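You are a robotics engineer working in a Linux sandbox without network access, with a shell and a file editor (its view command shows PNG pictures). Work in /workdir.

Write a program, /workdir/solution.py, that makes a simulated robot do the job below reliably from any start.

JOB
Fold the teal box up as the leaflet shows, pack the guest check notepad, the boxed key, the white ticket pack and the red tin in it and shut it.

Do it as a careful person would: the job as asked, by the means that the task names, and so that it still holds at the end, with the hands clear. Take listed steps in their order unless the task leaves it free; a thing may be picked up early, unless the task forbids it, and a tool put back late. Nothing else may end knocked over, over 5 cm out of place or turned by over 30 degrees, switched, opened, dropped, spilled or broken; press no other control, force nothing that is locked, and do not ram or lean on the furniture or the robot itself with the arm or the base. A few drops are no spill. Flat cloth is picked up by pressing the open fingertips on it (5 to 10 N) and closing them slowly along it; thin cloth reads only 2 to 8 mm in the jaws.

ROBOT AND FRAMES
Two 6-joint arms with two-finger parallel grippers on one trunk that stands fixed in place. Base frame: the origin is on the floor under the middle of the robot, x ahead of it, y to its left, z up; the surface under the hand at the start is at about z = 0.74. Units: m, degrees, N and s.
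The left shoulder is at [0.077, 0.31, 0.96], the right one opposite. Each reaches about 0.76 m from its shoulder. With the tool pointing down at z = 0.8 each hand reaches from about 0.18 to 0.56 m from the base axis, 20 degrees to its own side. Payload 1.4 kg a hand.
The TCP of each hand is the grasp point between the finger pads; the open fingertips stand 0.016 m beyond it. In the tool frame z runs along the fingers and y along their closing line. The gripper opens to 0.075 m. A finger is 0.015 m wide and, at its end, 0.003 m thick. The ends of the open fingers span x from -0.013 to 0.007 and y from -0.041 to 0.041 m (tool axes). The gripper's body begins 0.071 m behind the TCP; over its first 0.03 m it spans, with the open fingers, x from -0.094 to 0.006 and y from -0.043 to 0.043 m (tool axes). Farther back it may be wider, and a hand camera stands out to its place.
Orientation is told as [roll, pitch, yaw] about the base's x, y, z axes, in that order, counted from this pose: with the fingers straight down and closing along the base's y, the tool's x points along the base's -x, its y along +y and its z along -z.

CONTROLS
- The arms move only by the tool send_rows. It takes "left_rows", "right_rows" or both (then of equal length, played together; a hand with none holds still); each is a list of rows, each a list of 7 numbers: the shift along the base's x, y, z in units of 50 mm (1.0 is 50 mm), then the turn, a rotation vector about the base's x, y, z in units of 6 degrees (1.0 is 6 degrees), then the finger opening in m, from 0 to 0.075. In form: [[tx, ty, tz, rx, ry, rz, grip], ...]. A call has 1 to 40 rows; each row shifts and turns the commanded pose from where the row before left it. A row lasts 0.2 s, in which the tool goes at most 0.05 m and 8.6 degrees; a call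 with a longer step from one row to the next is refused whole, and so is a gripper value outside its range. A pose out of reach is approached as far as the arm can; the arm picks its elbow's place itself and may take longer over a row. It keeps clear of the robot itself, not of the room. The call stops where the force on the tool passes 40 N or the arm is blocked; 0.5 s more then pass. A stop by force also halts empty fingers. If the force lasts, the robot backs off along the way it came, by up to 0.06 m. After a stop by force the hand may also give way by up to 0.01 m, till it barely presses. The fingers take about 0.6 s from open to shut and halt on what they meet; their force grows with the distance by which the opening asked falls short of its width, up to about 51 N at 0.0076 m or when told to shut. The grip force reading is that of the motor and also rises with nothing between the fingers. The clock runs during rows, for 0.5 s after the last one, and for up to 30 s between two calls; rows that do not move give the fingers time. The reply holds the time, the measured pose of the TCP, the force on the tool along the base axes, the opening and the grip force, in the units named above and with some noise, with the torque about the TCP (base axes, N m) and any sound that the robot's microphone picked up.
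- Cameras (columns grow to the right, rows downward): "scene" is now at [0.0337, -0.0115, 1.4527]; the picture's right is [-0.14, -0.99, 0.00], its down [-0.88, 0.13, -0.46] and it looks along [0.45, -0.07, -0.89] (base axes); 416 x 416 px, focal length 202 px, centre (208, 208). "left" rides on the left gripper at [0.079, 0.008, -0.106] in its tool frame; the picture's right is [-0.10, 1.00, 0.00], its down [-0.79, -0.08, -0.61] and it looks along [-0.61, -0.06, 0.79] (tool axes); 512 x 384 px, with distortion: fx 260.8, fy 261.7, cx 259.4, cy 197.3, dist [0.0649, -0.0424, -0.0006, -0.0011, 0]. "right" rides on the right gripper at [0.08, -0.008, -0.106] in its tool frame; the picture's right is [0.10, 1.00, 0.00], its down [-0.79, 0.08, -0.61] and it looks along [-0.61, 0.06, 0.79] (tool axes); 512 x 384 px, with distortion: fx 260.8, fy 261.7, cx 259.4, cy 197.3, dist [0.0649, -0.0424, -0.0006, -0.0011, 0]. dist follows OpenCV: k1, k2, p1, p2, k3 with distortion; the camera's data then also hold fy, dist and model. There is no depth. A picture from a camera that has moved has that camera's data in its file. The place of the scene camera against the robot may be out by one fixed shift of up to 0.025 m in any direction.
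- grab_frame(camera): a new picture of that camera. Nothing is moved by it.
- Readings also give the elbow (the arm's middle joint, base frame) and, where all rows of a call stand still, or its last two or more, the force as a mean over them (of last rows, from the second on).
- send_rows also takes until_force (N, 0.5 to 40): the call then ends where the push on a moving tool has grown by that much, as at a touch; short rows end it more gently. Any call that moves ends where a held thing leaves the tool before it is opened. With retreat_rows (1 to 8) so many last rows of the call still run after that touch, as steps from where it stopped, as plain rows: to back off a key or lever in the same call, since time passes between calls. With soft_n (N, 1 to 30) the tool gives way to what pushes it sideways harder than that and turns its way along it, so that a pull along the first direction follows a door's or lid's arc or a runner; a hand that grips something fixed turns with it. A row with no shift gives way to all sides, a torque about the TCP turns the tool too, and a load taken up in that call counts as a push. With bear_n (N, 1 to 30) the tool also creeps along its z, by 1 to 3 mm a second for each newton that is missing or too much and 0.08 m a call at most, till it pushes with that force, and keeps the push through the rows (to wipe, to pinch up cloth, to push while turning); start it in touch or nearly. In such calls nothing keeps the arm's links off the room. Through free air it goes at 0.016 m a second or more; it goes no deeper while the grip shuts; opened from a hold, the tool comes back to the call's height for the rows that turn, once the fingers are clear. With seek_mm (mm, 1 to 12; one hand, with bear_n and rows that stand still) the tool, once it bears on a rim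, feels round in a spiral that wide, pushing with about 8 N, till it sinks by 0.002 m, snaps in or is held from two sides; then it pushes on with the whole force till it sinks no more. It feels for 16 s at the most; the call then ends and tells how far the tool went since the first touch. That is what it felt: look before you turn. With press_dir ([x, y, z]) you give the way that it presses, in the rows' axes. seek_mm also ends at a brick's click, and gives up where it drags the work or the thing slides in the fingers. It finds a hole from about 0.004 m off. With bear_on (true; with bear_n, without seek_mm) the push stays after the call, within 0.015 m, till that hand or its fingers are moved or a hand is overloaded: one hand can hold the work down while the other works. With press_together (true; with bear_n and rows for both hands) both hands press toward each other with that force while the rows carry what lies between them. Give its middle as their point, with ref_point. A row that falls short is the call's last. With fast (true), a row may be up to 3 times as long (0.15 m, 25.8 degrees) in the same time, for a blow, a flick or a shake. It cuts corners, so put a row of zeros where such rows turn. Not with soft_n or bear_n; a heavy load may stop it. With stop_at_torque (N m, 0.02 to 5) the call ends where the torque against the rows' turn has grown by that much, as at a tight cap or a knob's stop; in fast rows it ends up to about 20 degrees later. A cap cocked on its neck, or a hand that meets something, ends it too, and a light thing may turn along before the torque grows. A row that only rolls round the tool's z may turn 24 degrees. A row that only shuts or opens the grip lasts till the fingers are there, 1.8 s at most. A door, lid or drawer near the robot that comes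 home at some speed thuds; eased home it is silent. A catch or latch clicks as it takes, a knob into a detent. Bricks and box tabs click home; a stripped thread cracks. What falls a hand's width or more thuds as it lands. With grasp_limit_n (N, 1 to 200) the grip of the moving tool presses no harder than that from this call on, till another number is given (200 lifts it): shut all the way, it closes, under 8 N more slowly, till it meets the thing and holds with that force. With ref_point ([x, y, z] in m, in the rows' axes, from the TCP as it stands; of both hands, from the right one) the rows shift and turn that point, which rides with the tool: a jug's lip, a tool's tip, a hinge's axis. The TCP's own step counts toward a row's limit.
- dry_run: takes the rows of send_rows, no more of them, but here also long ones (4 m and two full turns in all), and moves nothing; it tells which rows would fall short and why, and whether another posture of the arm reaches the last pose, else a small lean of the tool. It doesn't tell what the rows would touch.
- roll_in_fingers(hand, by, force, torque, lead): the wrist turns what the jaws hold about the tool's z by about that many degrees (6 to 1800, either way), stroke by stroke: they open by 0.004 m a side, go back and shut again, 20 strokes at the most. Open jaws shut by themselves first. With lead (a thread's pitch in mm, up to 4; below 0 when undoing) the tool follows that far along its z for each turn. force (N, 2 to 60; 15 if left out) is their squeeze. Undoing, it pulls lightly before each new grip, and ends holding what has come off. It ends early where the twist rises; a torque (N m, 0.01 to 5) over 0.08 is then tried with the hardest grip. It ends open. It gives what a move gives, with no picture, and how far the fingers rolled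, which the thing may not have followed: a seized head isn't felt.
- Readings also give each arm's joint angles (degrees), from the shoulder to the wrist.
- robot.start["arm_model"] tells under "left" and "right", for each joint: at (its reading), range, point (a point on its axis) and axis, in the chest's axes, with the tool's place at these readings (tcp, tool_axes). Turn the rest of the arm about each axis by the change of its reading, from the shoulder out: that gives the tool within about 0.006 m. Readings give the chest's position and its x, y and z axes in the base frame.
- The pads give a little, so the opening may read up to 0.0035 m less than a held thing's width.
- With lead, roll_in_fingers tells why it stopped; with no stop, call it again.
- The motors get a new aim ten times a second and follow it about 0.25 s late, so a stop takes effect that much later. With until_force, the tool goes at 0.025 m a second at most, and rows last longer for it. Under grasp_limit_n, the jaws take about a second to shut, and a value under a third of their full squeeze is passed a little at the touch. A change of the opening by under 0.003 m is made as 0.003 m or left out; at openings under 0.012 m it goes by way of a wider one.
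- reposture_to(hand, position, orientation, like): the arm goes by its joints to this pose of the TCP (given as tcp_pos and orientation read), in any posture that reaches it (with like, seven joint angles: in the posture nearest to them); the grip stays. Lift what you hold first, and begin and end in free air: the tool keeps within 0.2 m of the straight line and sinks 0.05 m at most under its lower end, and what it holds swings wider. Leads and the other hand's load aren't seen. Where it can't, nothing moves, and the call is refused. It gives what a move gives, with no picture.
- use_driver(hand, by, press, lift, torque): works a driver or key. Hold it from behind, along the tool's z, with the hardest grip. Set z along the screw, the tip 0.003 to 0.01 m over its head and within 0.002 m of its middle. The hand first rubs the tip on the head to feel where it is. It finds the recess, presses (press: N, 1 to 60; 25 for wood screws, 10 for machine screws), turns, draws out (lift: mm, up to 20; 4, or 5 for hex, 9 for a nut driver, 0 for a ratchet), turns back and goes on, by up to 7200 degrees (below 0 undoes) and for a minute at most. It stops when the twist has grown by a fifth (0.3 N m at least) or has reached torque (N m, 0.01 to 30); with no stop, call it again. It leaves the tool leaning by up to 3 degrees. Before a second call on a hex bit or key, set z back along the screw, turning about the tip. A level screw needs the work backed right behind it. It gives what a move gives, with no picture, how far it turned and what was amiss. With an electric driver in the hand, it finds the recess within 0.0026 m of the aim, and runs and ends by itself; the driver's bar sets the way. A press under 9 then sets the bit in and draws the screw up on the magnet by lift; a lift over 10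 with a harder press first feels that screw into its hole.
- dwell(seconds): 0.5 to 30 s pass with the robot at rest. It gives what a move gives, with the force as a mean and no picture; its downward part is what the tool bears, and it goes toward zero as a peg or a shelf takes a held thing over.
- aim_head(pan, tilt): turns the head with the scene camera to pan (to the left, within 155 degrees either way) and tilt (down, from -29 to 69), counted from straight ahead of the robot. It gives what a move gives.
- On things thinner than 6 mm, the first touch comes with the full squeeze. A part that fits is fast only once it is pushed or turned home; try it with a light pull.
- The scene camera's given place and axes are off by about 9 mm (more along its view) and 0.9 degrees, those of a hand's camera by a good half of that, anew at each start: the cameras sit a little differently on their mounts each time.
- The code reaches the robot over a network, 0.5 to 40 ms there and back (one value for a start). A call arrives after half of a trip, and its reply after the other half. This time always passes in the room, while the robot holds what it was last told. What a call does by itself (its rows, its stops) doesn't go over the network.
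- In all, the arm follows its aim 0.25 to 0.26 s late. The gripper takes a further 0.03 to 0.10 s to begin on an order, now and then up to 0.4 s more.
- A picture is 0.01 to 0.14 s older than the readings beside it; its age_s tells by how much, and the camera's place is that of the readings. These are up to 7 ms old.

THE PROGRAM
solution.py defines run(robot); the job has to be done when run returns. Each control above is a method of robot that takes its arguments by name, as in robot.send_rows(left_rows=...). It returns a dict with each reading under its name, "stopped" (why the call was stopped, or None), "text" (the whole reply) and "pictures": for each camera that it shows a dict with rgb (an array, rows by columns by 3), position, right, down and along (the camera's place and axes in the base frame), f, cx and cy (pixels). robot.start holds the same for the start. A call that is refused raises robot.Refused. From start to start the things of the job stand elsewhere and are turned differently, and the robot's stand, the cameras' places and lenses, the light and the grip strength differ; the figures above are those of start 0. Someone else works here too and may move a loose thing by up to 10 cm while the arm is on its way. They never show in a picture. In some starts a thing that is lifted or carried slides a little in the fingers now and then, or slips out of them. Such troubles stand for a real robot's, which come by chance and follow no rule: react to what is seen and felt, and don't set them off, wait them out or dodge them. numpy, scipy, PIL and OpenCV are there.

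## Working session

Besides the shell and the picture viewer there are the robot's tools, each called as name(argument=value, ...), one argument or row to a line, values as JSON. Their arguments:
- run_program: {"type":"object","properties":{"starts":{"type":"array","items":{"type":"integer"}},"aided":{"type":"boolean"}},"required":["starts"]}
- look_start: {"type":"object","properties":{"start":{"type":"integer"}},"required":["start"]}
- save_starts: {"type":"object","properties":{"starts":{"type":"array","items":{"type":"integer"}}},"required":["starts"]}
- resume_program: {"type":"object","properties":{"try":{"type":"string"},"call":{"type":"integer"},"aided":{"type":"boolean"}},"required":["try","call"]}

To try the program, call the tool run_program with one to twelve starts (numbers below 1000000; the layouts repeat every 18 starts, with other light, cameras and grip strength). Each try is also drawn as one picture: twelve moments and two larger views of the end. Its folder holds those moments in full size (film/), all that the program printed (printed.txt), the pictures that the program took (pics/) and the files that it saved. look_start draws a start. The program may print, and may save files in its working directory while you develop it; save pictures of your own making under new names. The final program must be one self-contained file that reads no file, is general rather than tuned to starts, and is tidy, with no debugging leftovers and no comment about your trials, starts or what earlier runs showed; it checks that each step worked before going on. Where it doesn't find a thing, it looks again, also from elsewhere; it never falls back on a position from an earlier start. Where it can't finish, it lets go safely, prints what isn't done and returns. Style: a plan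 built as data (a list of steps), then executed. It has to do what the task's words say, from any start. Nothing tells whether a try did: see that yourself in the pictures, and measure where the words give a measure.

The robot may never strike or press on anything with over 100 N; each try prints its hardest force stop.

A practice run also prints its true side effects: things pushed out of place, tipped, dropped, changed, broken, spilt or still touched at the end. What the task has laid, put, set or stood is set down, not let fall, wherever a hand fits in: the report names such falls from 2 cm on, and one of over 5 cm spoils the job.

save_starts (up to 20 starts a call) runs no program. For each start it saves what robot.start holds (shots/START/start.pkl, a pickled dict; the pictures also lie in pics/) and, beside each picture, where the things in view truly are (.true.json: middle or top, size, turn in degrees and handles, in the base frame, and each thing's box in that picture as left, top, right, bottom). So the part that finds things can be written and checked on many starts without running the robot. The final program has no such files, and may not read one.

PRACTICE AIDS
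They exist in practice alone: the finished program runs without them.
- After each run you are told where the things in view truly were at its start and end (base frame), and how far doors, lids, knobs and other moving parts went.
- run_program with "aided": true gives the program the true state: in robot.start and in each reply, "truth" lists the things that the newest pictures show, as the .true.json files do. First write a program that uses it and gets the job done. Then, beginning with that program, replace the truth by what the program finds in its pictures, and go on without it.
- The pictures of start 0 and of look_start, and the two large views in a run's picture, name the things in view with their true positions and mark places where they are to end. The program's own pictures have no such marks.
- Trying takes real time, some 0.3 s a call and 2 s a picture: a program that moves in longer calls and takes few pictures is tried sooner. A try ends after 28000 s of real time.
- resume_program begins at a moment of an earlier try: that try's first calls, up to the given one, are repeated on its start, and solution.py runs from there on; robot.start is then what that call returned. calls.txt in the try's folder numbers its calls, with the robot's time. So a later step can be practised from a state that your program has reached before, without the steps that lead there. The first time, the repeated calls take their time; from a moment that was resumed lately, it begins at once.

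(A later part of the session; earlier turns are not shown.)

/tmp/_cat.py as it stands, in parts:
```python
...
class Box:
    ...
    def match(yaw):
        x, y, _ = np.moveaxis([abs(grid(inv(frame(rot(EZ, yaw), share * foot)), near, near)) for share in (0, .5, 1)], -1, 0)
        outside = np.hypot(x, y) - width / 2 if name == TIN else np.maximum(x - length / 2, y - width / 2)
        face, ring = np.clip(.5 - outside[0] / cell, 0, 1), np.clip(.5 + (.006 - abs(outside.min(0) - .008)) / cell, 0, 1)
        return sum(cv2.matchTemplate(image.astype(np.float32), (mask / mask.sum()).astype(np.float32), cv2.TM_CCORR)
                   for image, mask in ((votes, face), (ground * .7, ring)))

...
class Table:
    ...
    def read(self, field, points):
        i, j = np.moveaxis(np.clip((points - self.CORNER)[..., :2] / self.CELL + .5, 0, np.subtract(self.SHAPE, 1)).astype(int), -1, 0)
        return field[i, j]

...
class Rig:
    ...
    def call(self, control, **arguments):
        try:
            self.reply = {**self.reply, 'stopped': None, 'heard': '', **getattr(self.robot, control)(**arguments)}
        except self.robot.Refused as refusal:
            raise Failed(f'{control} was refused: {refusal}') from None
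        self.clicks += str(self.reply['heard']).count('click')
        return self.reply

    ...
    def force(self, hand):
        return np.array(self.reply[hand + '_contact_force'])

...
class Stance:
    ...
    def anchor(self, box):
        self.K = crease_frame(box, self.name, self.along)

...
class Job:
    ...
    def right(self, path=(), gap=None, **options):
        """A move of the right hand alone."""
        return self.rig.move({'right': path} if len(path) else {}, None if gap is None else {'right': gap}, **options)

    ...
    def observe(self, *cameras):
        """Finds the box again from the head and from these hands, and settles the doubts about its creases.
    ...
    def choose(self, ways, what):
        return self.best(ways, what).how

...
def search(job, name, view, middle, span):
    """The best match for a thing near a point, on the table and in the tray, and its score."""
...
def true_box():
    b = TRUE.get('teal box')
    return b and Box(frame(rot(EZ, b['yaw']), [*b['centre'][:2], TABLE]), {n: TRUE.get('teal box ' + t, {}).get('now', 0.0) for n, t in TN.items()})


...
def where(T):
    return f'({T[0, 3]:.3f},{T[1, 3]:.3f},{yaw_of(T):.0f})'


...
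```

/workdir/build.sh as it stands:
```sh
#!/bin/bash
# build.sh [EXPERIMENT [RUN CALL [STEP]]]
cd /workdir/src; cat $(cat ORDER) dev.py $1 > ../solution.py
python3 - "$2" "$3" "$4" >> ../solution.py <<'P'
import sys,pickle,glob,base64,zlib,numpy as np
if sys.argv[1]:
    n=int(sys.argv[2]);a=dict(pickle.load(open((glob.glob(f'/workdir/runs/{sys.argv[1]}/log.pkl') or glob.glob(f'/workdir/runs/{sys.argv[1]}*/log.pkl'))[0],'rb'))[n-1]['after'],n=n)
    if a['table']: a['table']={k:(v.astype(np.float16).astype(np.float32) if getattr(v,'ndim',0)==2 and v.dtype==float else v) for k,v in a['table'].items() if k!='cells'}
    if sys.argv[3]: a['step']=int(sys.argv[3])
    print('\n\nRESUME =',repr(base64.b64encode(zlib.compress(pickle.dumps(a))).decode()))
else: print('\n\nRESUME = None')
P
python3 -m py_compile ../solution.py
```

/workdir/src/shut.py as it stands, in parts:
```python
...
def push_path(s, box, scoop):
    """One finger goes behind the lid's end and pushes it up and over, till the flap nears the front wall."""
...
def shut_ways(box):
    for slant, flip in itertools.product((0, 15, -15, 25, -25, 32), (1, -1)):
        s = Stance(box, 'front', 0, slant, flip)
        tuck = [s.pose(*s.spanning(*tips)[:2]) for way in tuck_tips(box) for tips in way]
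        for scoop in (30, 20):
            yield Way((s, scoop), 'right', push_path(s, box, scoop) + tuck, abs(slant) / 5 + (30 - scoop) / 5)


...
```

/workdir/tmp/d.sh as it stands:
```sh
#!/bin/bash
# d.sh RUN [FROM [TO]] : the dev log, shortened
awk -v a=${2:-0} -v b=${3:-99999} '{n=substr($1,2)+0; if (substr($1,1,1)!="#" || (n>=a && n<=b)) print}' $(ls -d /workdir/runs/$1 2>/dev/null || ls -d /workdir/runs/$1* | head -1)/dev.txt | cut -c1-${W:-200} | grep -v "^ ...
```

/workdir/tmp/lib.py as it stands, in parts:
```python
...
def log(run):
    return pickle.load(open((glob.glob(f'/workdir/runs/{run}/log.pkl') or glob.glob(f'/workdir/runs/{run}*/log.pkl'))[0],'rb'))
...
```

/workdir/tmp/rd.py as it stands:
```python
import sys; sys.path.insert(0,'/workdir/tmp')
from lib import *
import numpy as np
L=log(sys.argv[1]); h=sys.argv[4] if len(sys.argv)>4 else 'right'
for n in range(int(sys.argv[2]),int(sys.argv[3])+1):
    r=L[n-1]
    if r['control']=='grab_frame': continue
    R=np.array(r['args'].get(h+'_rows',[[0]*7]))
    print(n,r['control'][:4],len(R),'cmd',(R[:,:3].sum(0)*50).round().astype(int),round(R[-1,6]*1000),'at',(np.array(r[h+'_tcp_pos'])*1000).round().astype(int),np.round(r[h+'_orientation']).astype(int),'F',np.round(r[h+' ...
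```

```bash
cd /workdir && W=170 tmp/d.sh 086_start1011 | grep "wing\|STEP\|FAILED" | grep -v "planted\|pry\|climbed\|held\|choose" | tail -32; W=200 tmp/d.sh 086_start1011 712 800; echo; W=170 tmp/d.sh 086_start1005 | grep "spot\|STEP 1[2-7]\|carry"; grep -h "!" runs/086*/dev.txt | grep -v "left the tool" | cut -c1-220
```

```text
#0 STEP 0 find the box t=0
#36 STEP 1 find the things t=78
#41 STEP 2 fold up one side t=78
#153 STEP 3 turn the box so that its lid is on the left t=284
#153 STEP 4 fold up the other side t=284
#227 STEP 5 loosen the inner wall t=402
#267 STEP 6 turn in the ears t=458
#321 STEP 7 fold up the front wall and roll the inner wall over the ears t=585
#367 STEP 8 fold up the first wing t=654
#395   see right (0.321,-0.238,-19) shares [0.88, 0.71] [52, 38] wing-:13>10
#414    wing- pinned [-34   5  29   7] lean 2.0 gap 63.5 0.1 F [ 0 -1 19] 0.63 
#422    wing- swept [-35   5 -26  12] lean 37.3 gap 12.4 11.0 F [-1 -2 22] -0.24 
#427   see right (0.329,-0.240,-20) shares [0.76, 0.64] [35, 15] wing-:92>94
#427 STEP 9 fold up the second wing t=754
#454   see right (0.330,-0.239,4) shares [0.78, 0.8, 0.76, 0.69] [78, 76, 74, 50] wing+:0>8
#467   see right (0.330,-0.239,5) shares [0.81, 0.81] [79, 78] wing+:13>16
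#486    wing+ pinned [-37   4  27   5] lean 1.6 gap 64.0 0.1 F [ 0  1 17] 0.58 
#494    wing+ swept [-33   4 -24  11] lean 37.9 gap 11.6 7.2 F [ 0  0 14] -0.25 
#499   see right (0.326,-0.238,5) shares [0.8, 0.76] [79, 67] wing+:92>90
#499 STEP 10 fold up the flap t=871
#543 STEP 11 fold up the back wall t=943
#575 STEP 12 lay the box ready t=1004
#587 STEP 13 pack the guest check notepad t=1020
#618 STEP 14 pack the boxed key t=1074
#649 STEP 15 pack the white ticket pack t=1132
#680 STEP 16 pack the red tin t=1190
#711 STEP 17 shut the lid t=1263
#719 FAILED no hand gets at the back wall
#739 FAILED something holds the lid up
#760 FAILED no hand gets at the back wall
#782 FAILED something holds the lid up
#713   see (0.433,-0.335,11) shares [0.7]  
#713  choose the lid right front along 0.000 slant 15 flip -1 cost 3.0 room 99 merit 9.0
#716   see right (0.436,-0.337,11) shares [0.78]  
#717    front pushed [-58 140  17 145] lean 4.0 gap 75.1 0.7 F [-3  0  6] 0.19 
#719   see right (0.447,-0.372,11) shares [0.62, 0.14, 0.17, 0.16, 0.13] [57, -74, -26, -32, -52] back:88>81 lid:57>50
#719  choose the back wall left  cost 0.3 room 99 merit -117.3
#719 FAILED no hand gets at the back wall
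#723   see (0.443,-0.366,11) shares [0.4, 0.77, 0.36, 0.35, 0.44, 0.57, 0.77] [40, 195, 21, 17, 38, 86, 194] back:88>34 lid:57>12 flap:61>68
#724   see (0.443,-0.365,10) shares [0.77, 0.76, 0.31, 0.36, 0.43, 0.56, 0.77, 0.38] [193, 192, 18, 18, 37, 82, 192, 35] back:34>32 lid:12>14 flap:68>69
#724  arrange shut (0.443,-0.365,10) worth 2.4 best 12.0 (0.430,-0.340,10) gain 9.4
#724  slide right side- along 0.000 slant 0 flip -1 cost 0.0 room 99 (0.443,-0.365,10) -> (0.430,-0.340,10)
#727   see right (0.442,-0.365,11) shares [0.64, 0.64, 0.31, 0.3, 0.28, 0.4, 0.63, 0.43] [181, 179, 13, 8, 5, 53, 178, 58] back:34>33 lid:12>12 flap:68>70
#734   see right (0.432,-0.342,10) shares [0.74]  
#734  arrange shut (0.432,-0.342,10) worth 11.4 best 12.0 (0.430,-0.340,10) gain 0.6
#734  choose the lid right front along 0.000 slant 15 flip -1 cost 3.0 room 99 merit 9.0
#737   see right (0.433,-0.342,10) shares [0.64]  
#738    front pushed [-77 150  -2 150] lean 0.0 gap 75.1 0.0 F [-5 -3 10] 0.46 
#739 FAILED something holds the lid up
#741   see (0.434,-0.356,10) shares [0.76, 0.36, 0.37, 0.49, 0.54, 0.76] [192, 28, 21, 44, 82, 192] back:42>39 lid:5>8 flap:68>71
#742   see (0.434,-0.357,10) shares [0.74, 0.37, 0.36, 0.48, 0.54, 0.74] [191, 26, 20, 43, 83, 191] back:42>39 lid:5>7 flap:68>70
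#742  arrange shut (0.434,-0.357,10) worth 8.2 best 12.0 (0.430,-0.340,10) gain 3.6
#742  slide right side- along 0.000 slant 0 flip -1 cost 0.0 room 99 (0.434,-0.357,10) -> (0.430,-0.340,10)
#745   see right (0.434,-0.355,10) shares [0.65, 0.3, 0.27, 0.27, 0.43, 0.65] [175, 16, -1, 0, 62, 175] back:42>39 lid:5>8 flap:68>72
#754   see right (0.433,-0.339,10) shares [0.69]  
#754  arrange shut (0.433,-0.339,10) worth 12.0 best 12.0 (0.430,-0.340,10) gain -0.0
#754  choose the lid right front along 0.000 slant 15 flip -1 cost 3.0 room 99 merit 9.0
#757   see right (0.435,-0.341,9) shares [0.62]  
#758    front pushed [-60 138  15 143] lean 3.8 gap 75.1 0.0 F [-2 -1  6] 0.20 
#760   see right (0.446,-0.374,10) shares [0.53, 0.14, 0.19, 0.13, 0.14] [44, -66, -21, -47, -66] back:88>84 lid:57>53
#760  choose the back wall left  cost 0.3 room 99 merit -120.0
#760 FAILED no hand gets at the back wall
#764   see (0.440,-0.368,11) shares [0.36, 0.76, 0.37, 0.37, 0.46, 0.54, 0.76] [32, 181, 26, 23, 41, 79, 181] back:88>38 lid:57>11 flap:68>70
#765   see (0.441,-0.369,11) shares [0.76, 0.74, 0.35, 0.36, 0.47, 0.54, 0.74, 0.35] [182, 180, 25, 24, 42, 79, 180, 23] back:38>36 lid:11>14 flap:70>71
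#765  arrange shut (0.441,-0.369,11) worth 0.4 best 12.0 (0.430,-0.340,10) gain 11.4
#765  slide right side- along 0.000 slant 0 flip -1 cost 0.0 room 99 (0.441,-0.369,11) -> (0.430,-0.340,10)
#768   see right (0.441,-0.368,11) shares [0.62, 0.61, 0.35, 0.25, 0.27, 0.42, 0.61, 0.36] [160, 158, 14, 2, 3, 61, 158, 25] back:38>36 lid:11>13 flap:70>71
#777   see right (0.433,-0.343,10) shares [0.67]  
#777  arrange shut (0.433,-0.343,10) worth 11.4 best 12.0 (0.430,-0.340,10) gain 0.6
#777  choose the lid right front along 0.000 slant 15 flip -1 cost 3.0 room 99 merit 9.0
#780   see right (0.434,-0.344,9) shares [0.6]  
#781    front pushed [-79 148  -3 148] lean -0.3 gap 75.1 0.3 F [-6 -3 10] 0.44 
#782 FAILED something holds the lid up
#782 STOPPED something holds the lid up
#782 END t=1391 None

#37   spot guest check notepad scene (0.527,0.087,144) -0.84 
#39   spot guest check notepad scene (0.578,-0.017,102) -0.90 
#41   spot guest check notepad scene (0.521,0.082,146) -0.78 
#43   spot guest check notepad left (0.438,0.123,0) 1.43 
#46   spot boxed key scene (0.309,0.126,62) 1.57 
#47   spot white ticket pack scene (0.778,-0.107,0) -0.77 
#49   spot white ticket pack scene (0.734,-0.341,114) -0.79 
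#51   spot white ticket pack scene (0.774,-0.497,162) -0.78 
#53   spot white ticket pack left (0.667,0.057,78) 0.52 
#55   spot white ticket pack left (0.608,0.150,0) 1.38 
#58   spot red tin scene (0.595,0.233,-8) 1.16 
#60   spot guest check notepad scene (0.231,-0.028,0) -0.88 
#62   spot guest check notepad scene (0.540,0.084,140) -0.92 
#64   spot guest check notepad scene (0.562,-0.014,76) -0.89 
#66   spot guest check notepad left (0.438,0.123,0) 0.92 
#68   spot guest check notepad left (0.400,-0.196,116) 0.27 
#71   spot guest check notepad right (0.438,0.126,0) 1.27 
#73  carry guest check notepad left 0 cost 0.0 room 99 merit 17.2 (0.438,0.126,0) -> (0.450,0.240,30)
#75   spot guest check notepad left (0.438,0.122,0) 1.31 
#85   spot guest check notepad left (0.449,0.238,30) 1.15 
#150   spot boxed key scene (0.303,0.130,60) 1.54 
#571 STEP 12 lay the box ready t=974
#581 STEP 13 pack the guest check notepad t=991
#584   spot guest check notepad scene (0.486,-0.430,26) -0.70 (0.381,-0.421,142) -0.27 
#586   spot guest check notepad scene (0.487,-0.430,26) -0.81 (0.543,-0.370,104) -0.09 
#588   spot guest check notepad scene (0.780,-0.092,52) -0.92 (0.544,-0.373,54) -0.11 
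#590   spot guest check notepad left (0.448,0.241,30) 1.36 (0.495,-0.270,98) 0.51 
#592  carry guest check notepad left 0 cost 0.0 room 99 merit 38.4 (0.448,0.241,30) -> (0.400,0.065,-60)
#594   spot guest check notepad left (0.448,0.239,30) 1.05 (0.450,-0.364,-8) 0.25 
#604   spot guest check notepad left (0.400,0.063,118) 1.30 (0.340,-0.304,140) 0.27 
#604  carry guest check notepad right 0 cost 0.0 room 99 merit 11.3 (0.400,0.063,118) -> (0.433,-0.307,-164)
#607   spot guest check notepad right (0.402,0.062,120) 1.24 (0.369,-0.405,40) 0.38 
#620   spot guest check notepad right (0.543,-0.171,16) 0.29 (0.431,-0.306,14) 1.05 
#620 STEP 14 pack the boxed key t=1058
#623   spot boxed key scene (0.303,0.130,60) 1.61 (0.344,-0.314,10) -0.70 
#623  carry boxed key right 10 cost 2.0 room 99 merit 8.9 (0.303,0.130,60) -> (0.450,-0.362,16)
#625   spot boxed key right (0.306,0.132,60) 1.39 (0.441,-0.379,-8) 0.25 
#638   spot boxed key right (0.365,-0.385,16) 0.31 (0.445,-0.361,16) 1.09 
#638 STEP 15 pack the white ticket pack t=1087
#641   spot white ticket pack scene (0.546,0.025,24) -0.79 (0.375,-0.422,146) -0.11 
#643   spot white ticket pack scene (0.687,-0.343,26) -0.79 (0.375,-0.422,166) -0.54 
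#645   spot white ticket pack scene (0.634,-0.430,94) -0.78 (0.543,-0.367,12) -0.12 
#647   spot white ticket pack left (0.667,0.057,78) 0.53 (0.420,-0.281,12) 1.56 
#649  carry white ticket pack right 0 cost 0.0 room 99 merit 11.6 (0.420,-0.281,12) -> (0.450,-0.362,16)
#651   spot white ticket pack right (0.506,-0.146,64) 0.28 (0.395,-0.305,106) 1.15 
#653   spot white ticket pack scene (0.763,-0.100,32) -0.78 (0.375,-0.422,142) -0.11 
#655   spot white ticket pack scene (0.717,-0.133,172) -0.78 (0.519,-0.362,176) -0.11 
#657   spot white ticket pack scene (0.577,0.077,28) -0.79 (0.450,-0.394,6) -0.13 
#659   spot white ticket pack left (0.669,0.057,76) 0.47 (0.420,-0.283,14) 1.61 
#662 STEP 16 pack the red tin t=1123
#664   spot red tin scene (0.594,0.233,-8) 1.35 (0.485,-0.261,-8) -0.10 
#664  carry red tin left 20 cost 4.0 room 99 merit 33.3 (0.594,0.233,-8) -> (0.275,0.090,-90)
#666   spot red tin left (0.590,0.233,-8) 1.64 (0.441,-0.378,-8) 0.25 
#676   spot red tin left (0.276,0.090,-8) 1.38 (0.399,-0.387,-8) 0.50 
#676  carry red tin right 0 cost 0.0 room 99 merit 12.0 (0.276,0.090,-8) -> (0.433,-0.306,16)
#679   spot red tin right (0.275,0.090,-8) 1.49 (0.512,-0.257,-8) 0.41 
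#692   spot red tin right (0.524,-0.175,-8) 0.21 (0.436,-0.304,-8) 1.33 
#692 STEP 17 shut the lid t=1201
#159   ! stop ['overbend', 'fold_panel', 'fold_side'] stopped in row 2 (right hand): the force on the tool passed its limit at 40 N (the readings are from after the []
#97   ! stop ['pry', 'take_panel', 'fold_panel'] stopped in row 2 (right hand): the force on the tool passed its limit at 40 N (the readings are from after the []
#748   ! stop ['set_down', 'carry', 'shift_thing']  ["left hand out of reach, approached as far as the arm can: row 1 (row 1: the arm can't take that pose from this posture; short by 0.0 m and 4.0 degrees"]
```

```bash
cd /workdir && cat > src/e_push.py <<'E'


def main(job):
    rig = job.rig
    def tell(tag):
        rig.call('grab_frame', camera='scene'); rig.call('grab_frame', camera='right')
        t = true_box()
        print(tag, where(t.T), ' '.join(f'{n}:{a:.1f}' for n, a in t.angles.items() if a), rig.force('right').round())
    tell('start')
    s, scoop = job.choose(shut_ways(job.box), 'the lid')
    job.observe('right')
    print({n: round(a) for n, a in job.measured.items()})
    s.anchor(job.box)
    path = push_path(s, job.box, scoop)
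    for k, T in enumerate(path):
        job.right([T], step=.015, rest=1)
        if k > 6:
            tell(k)
E
./build.sh e_push.py 086_start1011 716; python3 tmp/rd.py 086_start1011 486 499; python3 tmp/rd.py 086_start1006 150 162;  python3 tmp/rd.py 086_start1013 90 99
```

```text
486 send 5 cmd [-15  -7 -48] 64 at [407 -30 761] [ 1  2 97] F [ 0  1 17] 64.0 0.1 
487 send 10 cmd [-55 -26  -3] 37 at [384 -33 763] [-35   5  97] F [-1  0 17] 35.9 0.1 
488 send 2 cmd [-8 -1 -5] 31 at [381 -33 762] [-36   5  97] F [ 1  0 17] 30.5 0.1 
489 send 2 cmd [0 0 0] 26 at [381 -34 760] [-36   5  97] F [-1  0 16] 25.4 0.0 
490 send 2 cmd [0 0 0] 21 at [381 -33 758] [-36   5  97] F [ 0  0 16] 20.5 0.1 
491 send 2 cmd [0 0 0] 17 at [380 -33 757] [-36   5  97] F [ 1  0 16] 17.3 0.0 
492 send 2 cmd [0 0 0] 13 at [379 -33 756] [-36   5  97] F [ 1  0 13] 11.6 7.9 
493 dwel 1 cmd [0 0 0] 0 at [379 -33 756] [-36   5  97] F [ 0 -1 12] 11.6 7.3 
494 dwel 1 cmd [0 0 0] 0 at [379 -33 756] [-36   5  97] F [ 0  0 14] 11.6 7.2 
495 send 6 cmd [60 25  0] 64 at [413 -29 761] [-1  3 98] F [-2 -2 20] 63.5 0.1 
496 send 10 cmd [ 18   8 143] 64 at [408 -35 844] [ 3  4 98] F [1 0 0] 63.7 0.1 
497 send 5 cmd [ 29   3 -21] 75 at [437 -28 828] [ 2  3 98] F [1 0 0] 74.5 0.1 
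150 send 3 cmd [-7 -4 -1] 30 at [ 314 -294  798] [ -1   0 -61] F [0 1 0] 30.0 0.0 
151 send 3 cmd [-2 -1 37] 30 at [ 311 -295  833] [ -1   0 -61] F [0 0 0] 30.0 0.0 
152 send 4 cmd [-20 -11 -10] 75 at [ 293 -306  826] [ -1   0 -61] F [0 0 0] 74.4 0.1 
155 send 4 cmd [ 21  14 -42] 75 at [ 315 -292  784] [  0   0 -60] F [0 0 0] 74.4 0.0 
156 send 1 cmd [ 15   9 -15] 64 at [ 328 -283  768] [ -3   0 -60] F [-3 -1  2] 64.4 0.1 
157 send 3 cmd [ 0  0 -9] 64 at [ 330 -284  760] [ -2   0 -60] F [1 0 0] 64.4 0.0 
158 send 4 cmd [-27 -14 -22] 64 at [ 328 -286  757] [ -3   0 -61] F [ 0  1 18] 64.4 0.1 
159 send 10 cmd [ 76  30 -12] 37 at [ 331 -282  759] [ -2   0 -60] F [0 0 0] 60.4 0.0 row 2 (ri
160 repo 1 cmd [0 0 0] 0 at [ 330 -283  759] [ -2   0 -61] F [0 0 0] 60.4 0.3 
161 send 8 cmd [-2 -2 86] 64 at [ 327 -284  844] [ -1   0 -61] F [0 1 0] 64.4 0.1 
162 send 5 cmd [-40   0 -21] 75 at [ 289 -283  826] [ -1   0 -61] F [ 0  0 -1] 75.0 0.1 
90 send 5 cmd [-6 -1 10] 75 at [ 561 -154  829] [  6   1 -82] F [2 1 1] 75.0 0.0 
93 send 2 cmd [  1   0 -60] 75 at [ 562 -155  774] [  6   1 -82] F [-6 -1  0] 75.0 0.1 
94 send 3 cmd [ 0  0 -9] 75 at [ 563 -153  767] [  6   1 -82] F [0 1 0] 75.0 0.0 
95 send 5 cmd [-22 -16 -65] 75 at [ 564 -154  757] [  5   1 -82] F [ 0  0 17] 75.0 0.0 
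96 send 4 cmd [0 0 0] 0 at [ 563 -154  757] [  5   1 -82] F [ 2  0 16] 70.5 5.6 
97 send 2 cmd [-10  -5 -10] 0 at [ 560 -153  767] [  8   2 -82] F [3 2 4] 66.6 0.0 row 2 (ri
98 repo 1 cmd [0 0 0] 0 at [ 560 -152  768] [  8   2 -82] F [2 0 0] 66.6 0.2 
99 send 9 cmd [ 5 -1 56] 75 at [ 562 -154  818] [  6   1 -82] F [ 0 -1  0] 75.0 0.1 
```

resume_program(
  try="086_start1011",
  call=716,
  aided=true,
)

```text
start 1011: the program ran to its end; ended at 1286 s after 20 calls; force stops 0; side effects: order box lid is still touched; picture: runs/087_start1011/film.png
truly, at the start (base frame, m): teal box middle [0.401, -0.252, 0.741], turned 6.0 degrees; guest check notepad middle [0.553, 0.141, 0.748], turned -83.0 degrees; teal box inside top [0.401, -0.251, 0.742], turned 6.0 degrees; boxed key middle [0.367, 0.183, 0.748], turned -108.0 degrees; white ticket pack middle [0.571, 0.24, 0.748], turned 32.0 degrees; red tin middle [0.51, 0.055, 0.748], turned -13.0 degrees; teal box lid flap middle [0.369, 0.042, 0.741], turned to -0.0 degrees (shut 90.0, open 0.0); teal box left lid wing middle [0.26, -0.062, 0.741], turned to 0.0 degrees (shut 90.0, open 0.0); teal box left back ear middle [0.262, -0.165, 0.741], turned to 0.0 degrees (shut 90.0, open 0.0); teal box lid middle [0.379, -0.052, 0.741], turned to 0.0 degrees (shut 90.0, open 0.0); teal box back wall middle [0.39, -0.15, 0.741], turned to -0.0 degrees (shut 90.0, open 0.0); teal box left side middle [0.273, -0.266, 0.741], turned to 0.0 degrees (shut 90.0, open 0.0); teal box right lid wing middle [0.497, -0.036, 0.741], turned to 0.0 degrees (shut 90.0, open 0.0); teal box right back ear middle [0.517, -0.137, 0.741], turned to 0.0 degrees (shut 90.0, open 0.0); teal box left front ear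 middle [0.284, -0.367, 0.741], turned to -0.0 degrees (shut 90.0, open 0.0); teal box front wall middle [0.412, -0.353, 0.741], turned to -0.0 degrees (shut 90.0, open 0.0)
truly, at the end (base frame, m): teal box middle [0.444, -0.362, 0.741], turned 12.0 degrees; guest check notepad middle [0.432, -0.328, 0.75], turned -78.0 degrees; boxed key middle [0.445, -0.385, 0.75], turned 12.0 degrees; white ticket pack middle [0.445, -0.383, 0.766], turned -78.0 degrees; red tin middle [0.435, -0.326, 0.766], turned 143.0 degrees; teal box lid flap middle [0.45, -0.394, 0.908], turned to 60.8 degrees (shut 90.0, open 0.0); teal box lid middle [0.437, -0.33, 0.853], turned to 35.7 degrees (shut 90.0, open 0.0); teal box left lid wing middle [0.346, -0.369, 0.844], turned to 92.4 degrees (shut 90.0, open 0.0); teal box wall top middle [0.458, -0.433, 0.796], turned to 87.9 degrees (shut 90.0, open 0.0); teal box right lid wing middle [0.537, -0.329, 0.844], turned to 87.6 degrees (shut 90.0, open 0.0); teal box inner wall middle [0.458, -0.43, 0.769], turned to 91.4 degrees (shut 90.0, open 0.0); teal box back wall middle [0.428, -0.289, 0.769], turned to 90.5 degrees (shut 90.0, open 0.0); teal box left side middle [0.344, -0.382, 0.769], turned to 89.6 degrees (shut 90.0, open 0.0); teal box right side middle [0.542, -0.341, 0.769], turned to 91.0 degrees (shut 90.0, open 0.0); teal box right back ear middle [0.499, -0.277, 0.768], turned to 90.0 degrees (shut 90.0, open 0.0); keepsake box lid middle [0.47, -0.608, 0.756], turned -90.0 degrees
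truly, parts that move: teal box lid flap turns from 90 (shut) to 0 (open) degrees: -0 at the start, -0.1 to 105.2 on the way, 60.8 at the end; teal box left lid wing turns from 90 (shut) to 0 (open) degrees: 0 at the start, 0 to 155.7 on the way, 92.4 at the end; teal box left back ear turns from 90 (shut) to 0 (open) degrees: 0 at the start, -10.6 to 152.7 on the way, 90 at the end; teal box lid turns from 90 (shut) to 0 (open) degrees: 0 at the start, -1.2 to 35.7 on the way, 35.7 at the end; teal box back wall turns from 90 (shut) to 0 (open) degrees: -0 at the start, -0.6 to 90.5 on the way, 90.5 at the end; teal box left side turns from 90 (shut) to 0 (open) degrees: 0 at the start, 0 to 143.6 on the way, 89.6 at the end; teal box right lid wing turns from 90 (shut) to 0 (open) degrees: 0 at the start, 0 to 153.8 on the way, 87.6 at the end; teal box right back ear turns from 90 (shut) to 0 (open) degrees: 0 at the start, -7.5 to 151 on the way, 90 at the end
start (0.435,-0.336,11) top:87.9 back:28.0 lid:-1.2 flap:60.8 wing-:92.4 back ear-:88.7 side+:91.0 wing+:87.8 back ear+:88.0 [ 0. -1. -0.]
{'front': 88, 'top': 89, 'inner': 93, 'back': 30, 'lid': -3, 'flap': 61, 'side-': 89, 'wing-': 92, 'front ear-': 90, 'back ear-': 91, 'side+': 91, 'wing+': 90, 'front ear+': 90, 'back ear+': 89}
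7 (0.435,-0.336,11) front:89.5 top:87.9 inner:91.4 back:90.4 lid:18.5 flap:60.8 side-:89.6 wing-:92.4 back ear-:90.0 side+:91.0 wing+:87.8 back ear+:90.0 [-0.  1.  1.]
8 (0.435,-0.336,11) front:89.5 top:87.9 inner:91.4 back:90.4 lid:35.5 flap:60.8 side-:89.6 wing-:92.4 back ear-:90.0 side+:91.0 wing+:87.8 back ear+:90.0 [-1.  0.  1.]
9 (0.444,-0.362,12) front:89.5 top:87.9 inner:91.4 back:90.5 lid:35.7 flap:60.8 side-:89.6 wing-:92.4 back ear-:90.0 side+:91.0 wing+:87.6 back ear+:90.0 [-1.  1.  5.]
```

```bash
cd /workdir && python3 - <<'E'
import glob,re
for f in sorted(glob.glob('runs/07[5-9]*/dev.txt')+glob.glob('runs/08*/dev.txt')):
    L=open(f).read().split('\n'); out=[]
    for i,l in enumerate(L):
        m=re.match(r'#(\d+)\s+(side.) swept (\[.*?\]) lean (\S+) gap (\S+) (\S+) F (\[.*?\]) (\S+) ?(.*)',l)
        if m:
            see=next((x for x in L[i+1:i+6] if ' see ' in x),'')
            w=re.search(re.escape(m[2])+r':\d+>(\S+)',see); t=re.search(re.escape(m[2])+r':(\S+)',m[9])
            out.append(f"{m[2][-1]} {m[3][1:4]} g{m[5]} {t[1] if t else ''}>{w and w[1]}")
    if out: print(f.split('/')[1][:14].ljust(14),' | '.join(out))
E
for r in "075_start36 555 566" "078_start59 518 528" "082_start1004 464 474"; do W=120 tmp/d.sh $r | grep "!" ; done
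```

```text
075_start27    - -33 g17.4 137>82/83 | + -43 g19.2 143>84/85
075_start36    + -40 g8.1 138>80/80 | - -31 g15.3 142>85/84
075_start39    + -44 g19.4 143>90/85 | - -32 g8.5 138>82/81
075_start40    + -44 g19.4 145>87/86 | - -36 g16.7 145>86/86
075_start44    + -42 g19.3 143>87/85 | - -37 g19.3 142>84/84
075_start52    + -40 g15.5 146>86/87 | - -34 g16.0 145>86/86
077_start42    - -42 g19.2 143>85/85 | + -36 g16.2 148>87/88
077_start45    - -27 g11.2 142>83/84 | + -40 g15.4 145>85/86
077_start46    + -43 g12.1 143>88/84 | - -33 g15.5 143>85/85
077_start47    - -31 g15.5 142>83/84 | + -38 g16.3 147>85/87
077_start50    + -45 g20.5 143>88/85 | - -34 g16.9 144>84/86
077_start51    + -36 g8.4 139>None | + -37 g11.5 145>85/85 | - -33 g15.3 144>85/86
077_start53    + -43 g19.2 143>86/85 | - -31 g8.1 131>None | - -31 g15.4 144>85/85
077_start70    + -41 g15.5 146>86/87 | - -27 g9.2 128>None | - -30 g15.5 147>87/87
078_start45    - -30 g11.8 146>86/87 | + -40 g15.4 146>86/87
078_start56    + -40 g15.5 145>85/86 | - -33 g15.1 145>85/86
078_start59    - -42 g17.4 143>84/85 | + -35 g16.8 142>85/83
078_start61    + -41 g19.7 140>86/83 | - -36 g19.7 142>84/84
078_start63    - -40 g19.6 144>85/86 | + -39 g16.4 145>86/86
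079_start27    - -35 g15.4 147>87/87 | + -42 g15.5 139>81/81
079_start43    + -42 g19.9 141>91/84 | - -34 g21.4 134>83/80
079_start45    - -27 g11.5 145>86/86 | + -37 g7.8 137>None | + -38 g16.0 144>84/85
079_start48    + -43 g16.0 147>87/88 | - -35 g15.6 145>86/86
079_start62    + -40 g8.5 139>80/80 | - -30 g8.3 127>None | - -30 g8.5 139>84/83
079_start63    - -39 g19.6 144>84/86 | + -42 g20.0 140>83/83
082_start1000  + -41 g16.1 >82 | + -42 g16.6 >86 | - -33 g7.9 >80 | - -33 g15.8 >85
082_start1001  - -33 g15.8 >86 | + -44 g19.3 >86
082_start1002  + -43 g16.2 >84 | - -29 g11.5 >84
082_start1003  + -41 g19.2 >87 | - -35 g16.2 >87
082_start1004  + -42 g19.7 >88 | - -36 g19.4 >84
082_start1006  + -42 g20.9 >82 | + -43 g21.3 >84 | - -33 g15.6 >85
082_start1007  + -40 g21.2 >84 | - -33 g15.5 >83 | - -37 g19.7 >85
082_start1008  + -40 g15.8 >86 | - -33 g15.5 >86
082_start1009  + -43 g21.4 >83 | + -40 g21.4 >85 | - -34 g15.8 >86
086_start1005  + -39 g16.1 >88 | - -38 g19.2 >85
086_start1006  + -41 g16.7 >86 | - -32 g8.8 >82 | - -34 g15.7 >88
086_start1010  + -42 g19.1 >85 | - -39 g20.1 >85
086_start1011  + -41 g19.2 >87 | - -30 g17.3 >82 | - -36 g19.2 >85
086_start1012  + -41 g16.7 >87 | - -39 g20.1 >84
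086_start1013  - -41 g15.3 >79 | - -42 g19.5 >84 | + -32 g8.7 >None | + -32 g8.7 >None | + -33 g16.8 >88
086_start1014  - -42 g20.7 >83 | - -41 g20.5 >86 | + -38 g16.9 >88
086_start1015  + -43 g20.6 >89 | - -37 g7.5 >None | - -35 g16.8 >88
086_start1016  + -42 g19.5 >86 | - -31 g9.4 >None | - -39 g20.0 >85
086_start1017  - -35 g7.6 >None | - -41 g20.4 >86 | + -43 g20.2 >83 | + -42 g20.7 >84
#469   ! stop ['overbend', 'fold_panel', 'carry_out'] stopped in row 2 (right hand): the held thing left the tool; the c
```

```bash
cd /workdir && cat > tmp/sides.py <<'E'
import sys,glob,os; sys.path.insert(0,'tmp')
from lib import *
for run in sys.argv[1:]:
    L=log(run); last={}; out=[]
    for k,r in enumerate(L):
        T=r.get('true')
        if not T or T.get('teal box front wall',{}).get('now',0)<30: continue
        for n in ('left','right'):
            a=T.get(f'teal box {n} side',{}).get('now')
            if a is not None and abs(a-last.get(n,0))>.5:
                st=[s for s in r['stack'] if s not in('look','<listcomp>','observe','trace')][:2]
                out.append(f"#{k+1}{n[0]}{a:.1f}({'/'.join(st)})"); last[n]=a
    print(run,' '.join(out))
E
python3 tmp/sides.py $(ls runs | grep "^07[789]"); W=120 tmp/d.sh 086_start1011 321 715 | grep "slide\|STEP"
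```

```text
077_start42 #313l85.1(raise_front/fold_front) #313r88.3(raise_front/fold_front) #333l87.9(roll_inner/fold_front) #340l88.6(press_ridge/lock_inner) #344r89.0(press_ridge/press_home) #352l89.2(press_ridge/press_home) #545r90.4(slide/arrange)
077_start45 #369l84.3(raise_front/fold_front) #369r86.4(raise_front/fold_front) #389l87.9(roll_inner/fold_front) #389r87.9(roll_inner/fold_front) #406l89.2(press_ridge/press_home) #406r89.2(press_ridge/press_home)
077_start46 #328l85.5(raise_front/fold_front) #328r84.1(raise_front/fold_front) #351l87.9(roll_inner/fold_front) #351r87.9(roll_inner/fold_front) #358l88.5(press_ridge/lock_inner) #364r88.6(press_ridge/press_home) #368l89.2(press_ridge/press_home) #368r89.2(press_ridge/press_home) #386r90.7(slide/arrange) #578r90.1(slide/arrange)
077_start47 #307l84.7(raise_front/fold_front) #307r87.9(raise_front/fold_front) #327l87.9(roll_inner/fold_front) #334l88.9(press_ridge/lock_inner) #334r89.0(press_ridge/lock_inner) #423l89.7(slide/arrange)
077_start50 #324l86.5(raise_front/fold_front) #324r85.5(raise_front/fold_front) #342l87.9(roll_inner/fold_front) #342r87.9(roll_inner/fold_front) #349l89.1(press_ridge/lock_inner) #349r88.9(press_ridge/lock_inner) #376r90.0(slide/arrange)
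077_start51 #340l86.7(raise_front/fold_front) #340r85.8(raise_front/fold_front) #358l87.9(roll_inner/fold_front) #358r87.9(roll_inner/fold_front) #365l89.0(press_ridge/lock_inner) #365r89.0(press_ridge/lock_inner) #457r90.1(slide/arrange) #778l89.6(shut/carry_out)
077_start53 #333l85.9(raise_front/fold_front) #333r85.0(raise_front/fold_front) #355l87.9(roll_inner/fold_front) #355r87.9(roll_inner/fold_front) #362l88.9(press_ridge/lock_inner) #378r89.2(leave_front/lock_inner) #390r90.9(slide/arrange)
077_start70 #311l88.2(raise_front/fold_front) #311r87.3(raise_front/fold_front) #329r87.9(roll_inner/fold_front) #336l89.1(press_ridge/lock_inner) #356r89.3(slide/arrange) #365r91.0(slide/arrange)
078_start45 #342l87.5(raise_front/fold_front) #342r87.0(raise_front/fold_front) #360r87.9(roll_inner/fold_front) #363l88.2(press_ridge/lock_inner) #367r88.6(press_ridge/lock_inner) #377l89.2(press_ridge/press_home) #377r89.2(press_ridge/press_home)
078_start56 #329l87.0(raise_front/fold_front) #329r86.2(raise_front/fold_front) #351l87.9(roll_inner/fold_front) #351r87.9(roll_inner/fold_front) #358l89.0(press_ridge/lock_inner) #375r89.3(leave_front/lock_inner)
078_start59 #297l85.9(raise_front/fold_front) #297r83.6(raise_front/fold_front) #319l87.9(roll_inner/fold_front) #319r87.9(roll_inner/fold_front) #326l89.0(press_ridge/lock_inner) #346r89.2(slide/arrange)
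078_start61 #367l85.2(raise_front/fold_front) #367r83.8(raise_front/fold_front) #389l87.9(roll_inner/fold_front) #389r87.9(roll_inner/fold_front) #396l88.9(press_ridge/lock_inner) #396r88.9(press_ridge/lock_inner) #423l89.8(slide/arrange)
078_start63 #385l86.1(raise_front/fold_front) #385r86.7(raise_front/fold_front) #405l88.0(roll_inner/fold_front) #405r88.0(roll_inner/fold_front) #412l88.9(press_ridge/lock_inner) #412r88.9(press_ridge/lock_inner) #884r90.0(spot/set_down)
079_start27 #332l88.1(raise_front/fold_front) #332r81.5(raise_front/fold_front) #350r87.5(roll_inner/fold_front) #363r88.1(press_ridge/press_home) #411r81.7(leave_front/lock_inner)
079_start43 #473l80.3(raise_front/fold_front) #473r83.7(raise_front/fold_front) #491l87.8(roll_inner/fold_front) #491r87.8(roll_inner/fold_front) #498l88.9(press_ridge/lock_inner) #498r88.9(press_ridge/lock_inner) #526l89.5(slide/arrange)
079_start45 #412l87.0(raise_front/fold_front) #412r85.8(raise_front/fold_front) #432l87.9(roll_inner/fold_front) #432r87.9(roll_inner/fold_front) #439l88.5(press_ridge/lock_inner) #439r88.6(press_ridge/lock_inner) #441r88.0(press_ridge/press_home) #449l89.2(press_ridge/press_home) #449r89.2(press_ridge/press_home)
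079_start48 #329l87.1(raise_front/fold_front) #329r88.3(raise_front/fold_front) #347l87.9(roll_inner/fold_front) #354l89.0(press_ridge/lock_inner) #374r89.3(slide/arrange) #383r91.1(slide/arrange) #571r90.5(fold_back/carry_out) #573r89.5(fold_back/carry_out)
079_start62 #354l83.8(raise_front/fold_front) #354r73.9(raise_front/fold_front) #363l73.9(roll_inner/fold_front) #363r73.0(roll_inner/fold_front) #372l79.0(roll_inner/fold_front) #372r79.0(roll_inner/fold_front) #379l77.0(carry_out/steps) #379r76.9(carry_out/steps) #391r81.1(slide/arrange) #408l82.4(roll_inner/fold_front) #408r82.4(roll_inner/fold_front) #415l84.1(carry_out/steps) #415r81.0(carry_out/steps) #441l87.9(roll_inner/fold_front) #441r87.9(roll_inner/fold_front) #448l88.8(press_ridge/lock_inner) #448r88.8(press_ridge/lock_inner) #528r90.0(slide/arrange) #787l89.7(slide/arrange)
079_start63 #385l85.7(raise_front/fold_front) #385r83.4(raise_front/fold_front) #407l88.0(roll_inner/fold_front) #407r88.0(roll_inner/fold_front) #414l89.0(press_ridge/lock_inner) #414r88.9(press_ridge/lock_inner)
#321 STEP 7 fold up the front wall and roll the inner wall over the ears t=585
#367 STEP 8 fold up the first wing t=654
#368  slide right side+ along 0.000 slant 0 flip 1 cost 0.0 room 99 (0.365,-0.162,10) -> (0.325,-0.240,-20)
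#427 STEP 9 fold up the second wing t=754
#427  slide right side+ along 0.000 slant 0 flip 1 cost 0.0 room 99 (0.329,-0.240,-20) -> (0.325,-0.240,5)
#499 STEP 10 fold up the flap t=871
#543 STEP 11 fold up the back wall t=943
#543  slide right side+ along 0.000 slant -15 flip 1 cost 3.0 room 99 (0.324,-0.230,5) -> (0.415,-0.320,30)
#575 STEP 12 lay the box ready t=1004
#575  slide right side- along 0.000 slant 0 flip -1 cost 0.0 room 99 (0.411,-0.309,30) -> (0.430,-0.340,10)
#587 STEP 13 pack the guest check notepad t=1020
#618 STEP 14 pack the boxed key t=1074
#649 STEP 15 pack the white ticket pack t=1132
#680 STEP 16 pack the red tin t=1190
#711 STEP 17 shut the lid t=1263
```

```bash
cd /workdir && cat src/body.py; grep -n "\.pin\b\|s\.pin" src/*.py | cut -c1-170
```

```text
OPEN, TIP = 0.075, 0.016
FINGER_PARTS = 8
STIFFNESS = np.array([80, 80, 80, 10, 10, 10.0])


def tip_pose(R, point, y=0.0):
    """The tool pose that has the end of the fingers, y off their middle, at a point."""
    return frame(R, np.asarray(point) - R @ np.array([0, y, TIP]))


def block(xs, ys, zs):
    return np.array([[x, y, z] for x in xs for y in ys for z in zs])


def loaded(hand, T, force, spot=(0, 0, TIP)):
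    """The pose to ask for so that the soft arm, standing at T, presses there with a spot of its hand."""
    q = inverse(hand, T)
    nudged = apply_all(forward(hand, q + np.vstack([np.zeros(6), .01 * np.eye(6)])), np.array([spot]))[:, 0]
    give = np.degrees((nudged[1:] - nudged[0]) @ force / np.radians(.01) / STIFFNESS)
    depth = np.linalg.norm((nudged[1:] - nudged[0]).T @ give / .01)
    return forward(hand, q + give / max(1, abs(give).max() / 11, depth / .08)) @ inv(forward(hand, q)) @ T


BEAM = block((-.1, .175), (-.45, .45), (.79, .887))
HAND_EXTREMES = np.vstack([[.084, 0, -.122], block((-.005,), (-.043, .043), (-.016,)),
                           block((-.086, 0), (-.055, .055), (-.06,)), block((-.041,), (-.018, .018), (-.171,))])


def off_trunk(hand, T):
    """By how many millimetres the hand keeps off the beam that carries the arms, and off its own shoulder."""
    x, y, z = np.moveaxis(apply_all(T, HAND_EXTREMES), -1, 0)
    return 1000 * np.minimum(np.maximum(x - .182, z - .887), np.maximum(np.hypot(x - .06, y - .3 * SIDE[hand]) - .088, z - 1.03)).min(-1)


def joint_room(hand, q, spare):
    """By how many degrees joint angles keep within the arm's limits, or by how many millimetres beyond a spare off the robot itself."""
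    limits = np.minimum(q - Q_RANGE[:, 0], Q_RANGE[:, 1] - q).min(-1)
    return np.min([limits, 77 - q[..., 0], 197 - q[..., 2] - abs(q[..., 3]), off_trunk(hand, forward(hand, q)) - spare], 0)


def hand_parts(gap):
    """Corners of the convex parts of a hand, in its tool frame."""
    slices = [(.016, -.005, .003), (0, -.016, .0045), (-.025, -.041, .012), (-.05, -.062, .026), (-.069, -.062, .026)]
    fingers = [np.vstack([block((x, .007), (s * gap / 2, s * (gap / 2 + thick)), (z,)) for z, x, thick in pair])
               for s in (-1, 1) for pair in zip(slices, slices[1:])]
    return fingers + [block((-.094, .007), (-.045, .045), (-.069, -.10)), block((-.08, -.008), (-.036, .036), (-.10, -.2)),
                      block((-.01, .075), (-.012, .012), (-.11, -.135)), block((.062, .102), (-.03, .03), (-.095, -.135))]


def arm_parts(hand, q, gap):
    """Corners of the convex parts of a whole arm, in the base frame."""
    links, (points, _) = link_frames(hand, q), joint_lines(hand)
    shoulder, elbow, wrist, _, hub = (apply(links[j], points[j]) for j in (1, 2, 3, 4, 5))
    motor = apply(links[3], points[4] + [.07, 0, 0])
    ball = np.vstack([np.eye(3), -np.eye(3), block((-.6, .6), (-.6, .6), (-.6, .6))])
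    rods = [np.vstack([a + ball * r, b + ball * r])
            for a, b, r in ((shoulder, elbow, .055), (elbow, wrist, .06), (wrist, hub, .05), (hub, motor, .045))]
    return [apply(forward(hand, q), part) for part in hand_parts(gap)] + rods


HAND_OUTLINE = np.vstack([block((0,), (-.04, .04), (TIP,)), block((-.094, .007), (-.045, .045), (-.069,)),
                          block((.102,), (-.03, .03), (-.095, -.135)), block((-.08,), (-.036, .036), (-.2,))])


@functools.lru_cache(None)
def hand_faces(gap):
    return [ConvexHull(part).equations for part in hand_parts(gap)]


def hand_clearance(T, gap, points):
    """About how far the hand keeps from a cloud of points, up to three centimetres."""
    P = apply(inv(T), points)
    P = P[np.linalg.norm(P - [0, 0, -.09], axis=1) < .17]
    return min((P @ E[:, :3].T + E[:, 3]).max(1).min(initial=.03) for E in hand_faces(round(gap, 3)))


def clear_of(points, poses, gap):
    """By how many millimetres the hand keeps off the points, and its body off the table, in all these poses."""
    return 1000 * min(min(hand_clearance(T, gap, points), apply(T, HAND_OUTLINE[2:])[:, 2].min() - TABLE - .012) for T in poses)


def arms_apart(left_poses, right_poses):
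    """For each pose of the left hand, by about how many millimetres that arm keeps off the right one in all its poses."""
    points = np.array([np.vstack(arm_parts('left', q, 0)) for q in inverse('left', np.array(left_poses))])
    faces = [ConvexHull(part).equations for q in inverse('right', np.array(right_poses)) for part in arm_parts('right', q, 0)[FINGER_PARTS:]]
    return 1000 * np.min([(points @ E[:, :3].T + E[:, 3]).max(2).min(1) for E in faces], 0)
src/fold.py:36:            wide.append(s.pose(0, s.pin, -OPEN / 2))
src/fold.py:37:            narrow.append(s.pose(SWEEP[-1][0], s.pin, -PINCHED / 2))
src/fold.py:167:    pin = np.array([plant(job, s, s.pin[0], gaps[0], leans[0]), CARD / 2])
src/job.py:24:        self.pin = np.array([-.75 * self.length, CARD / 2])
```

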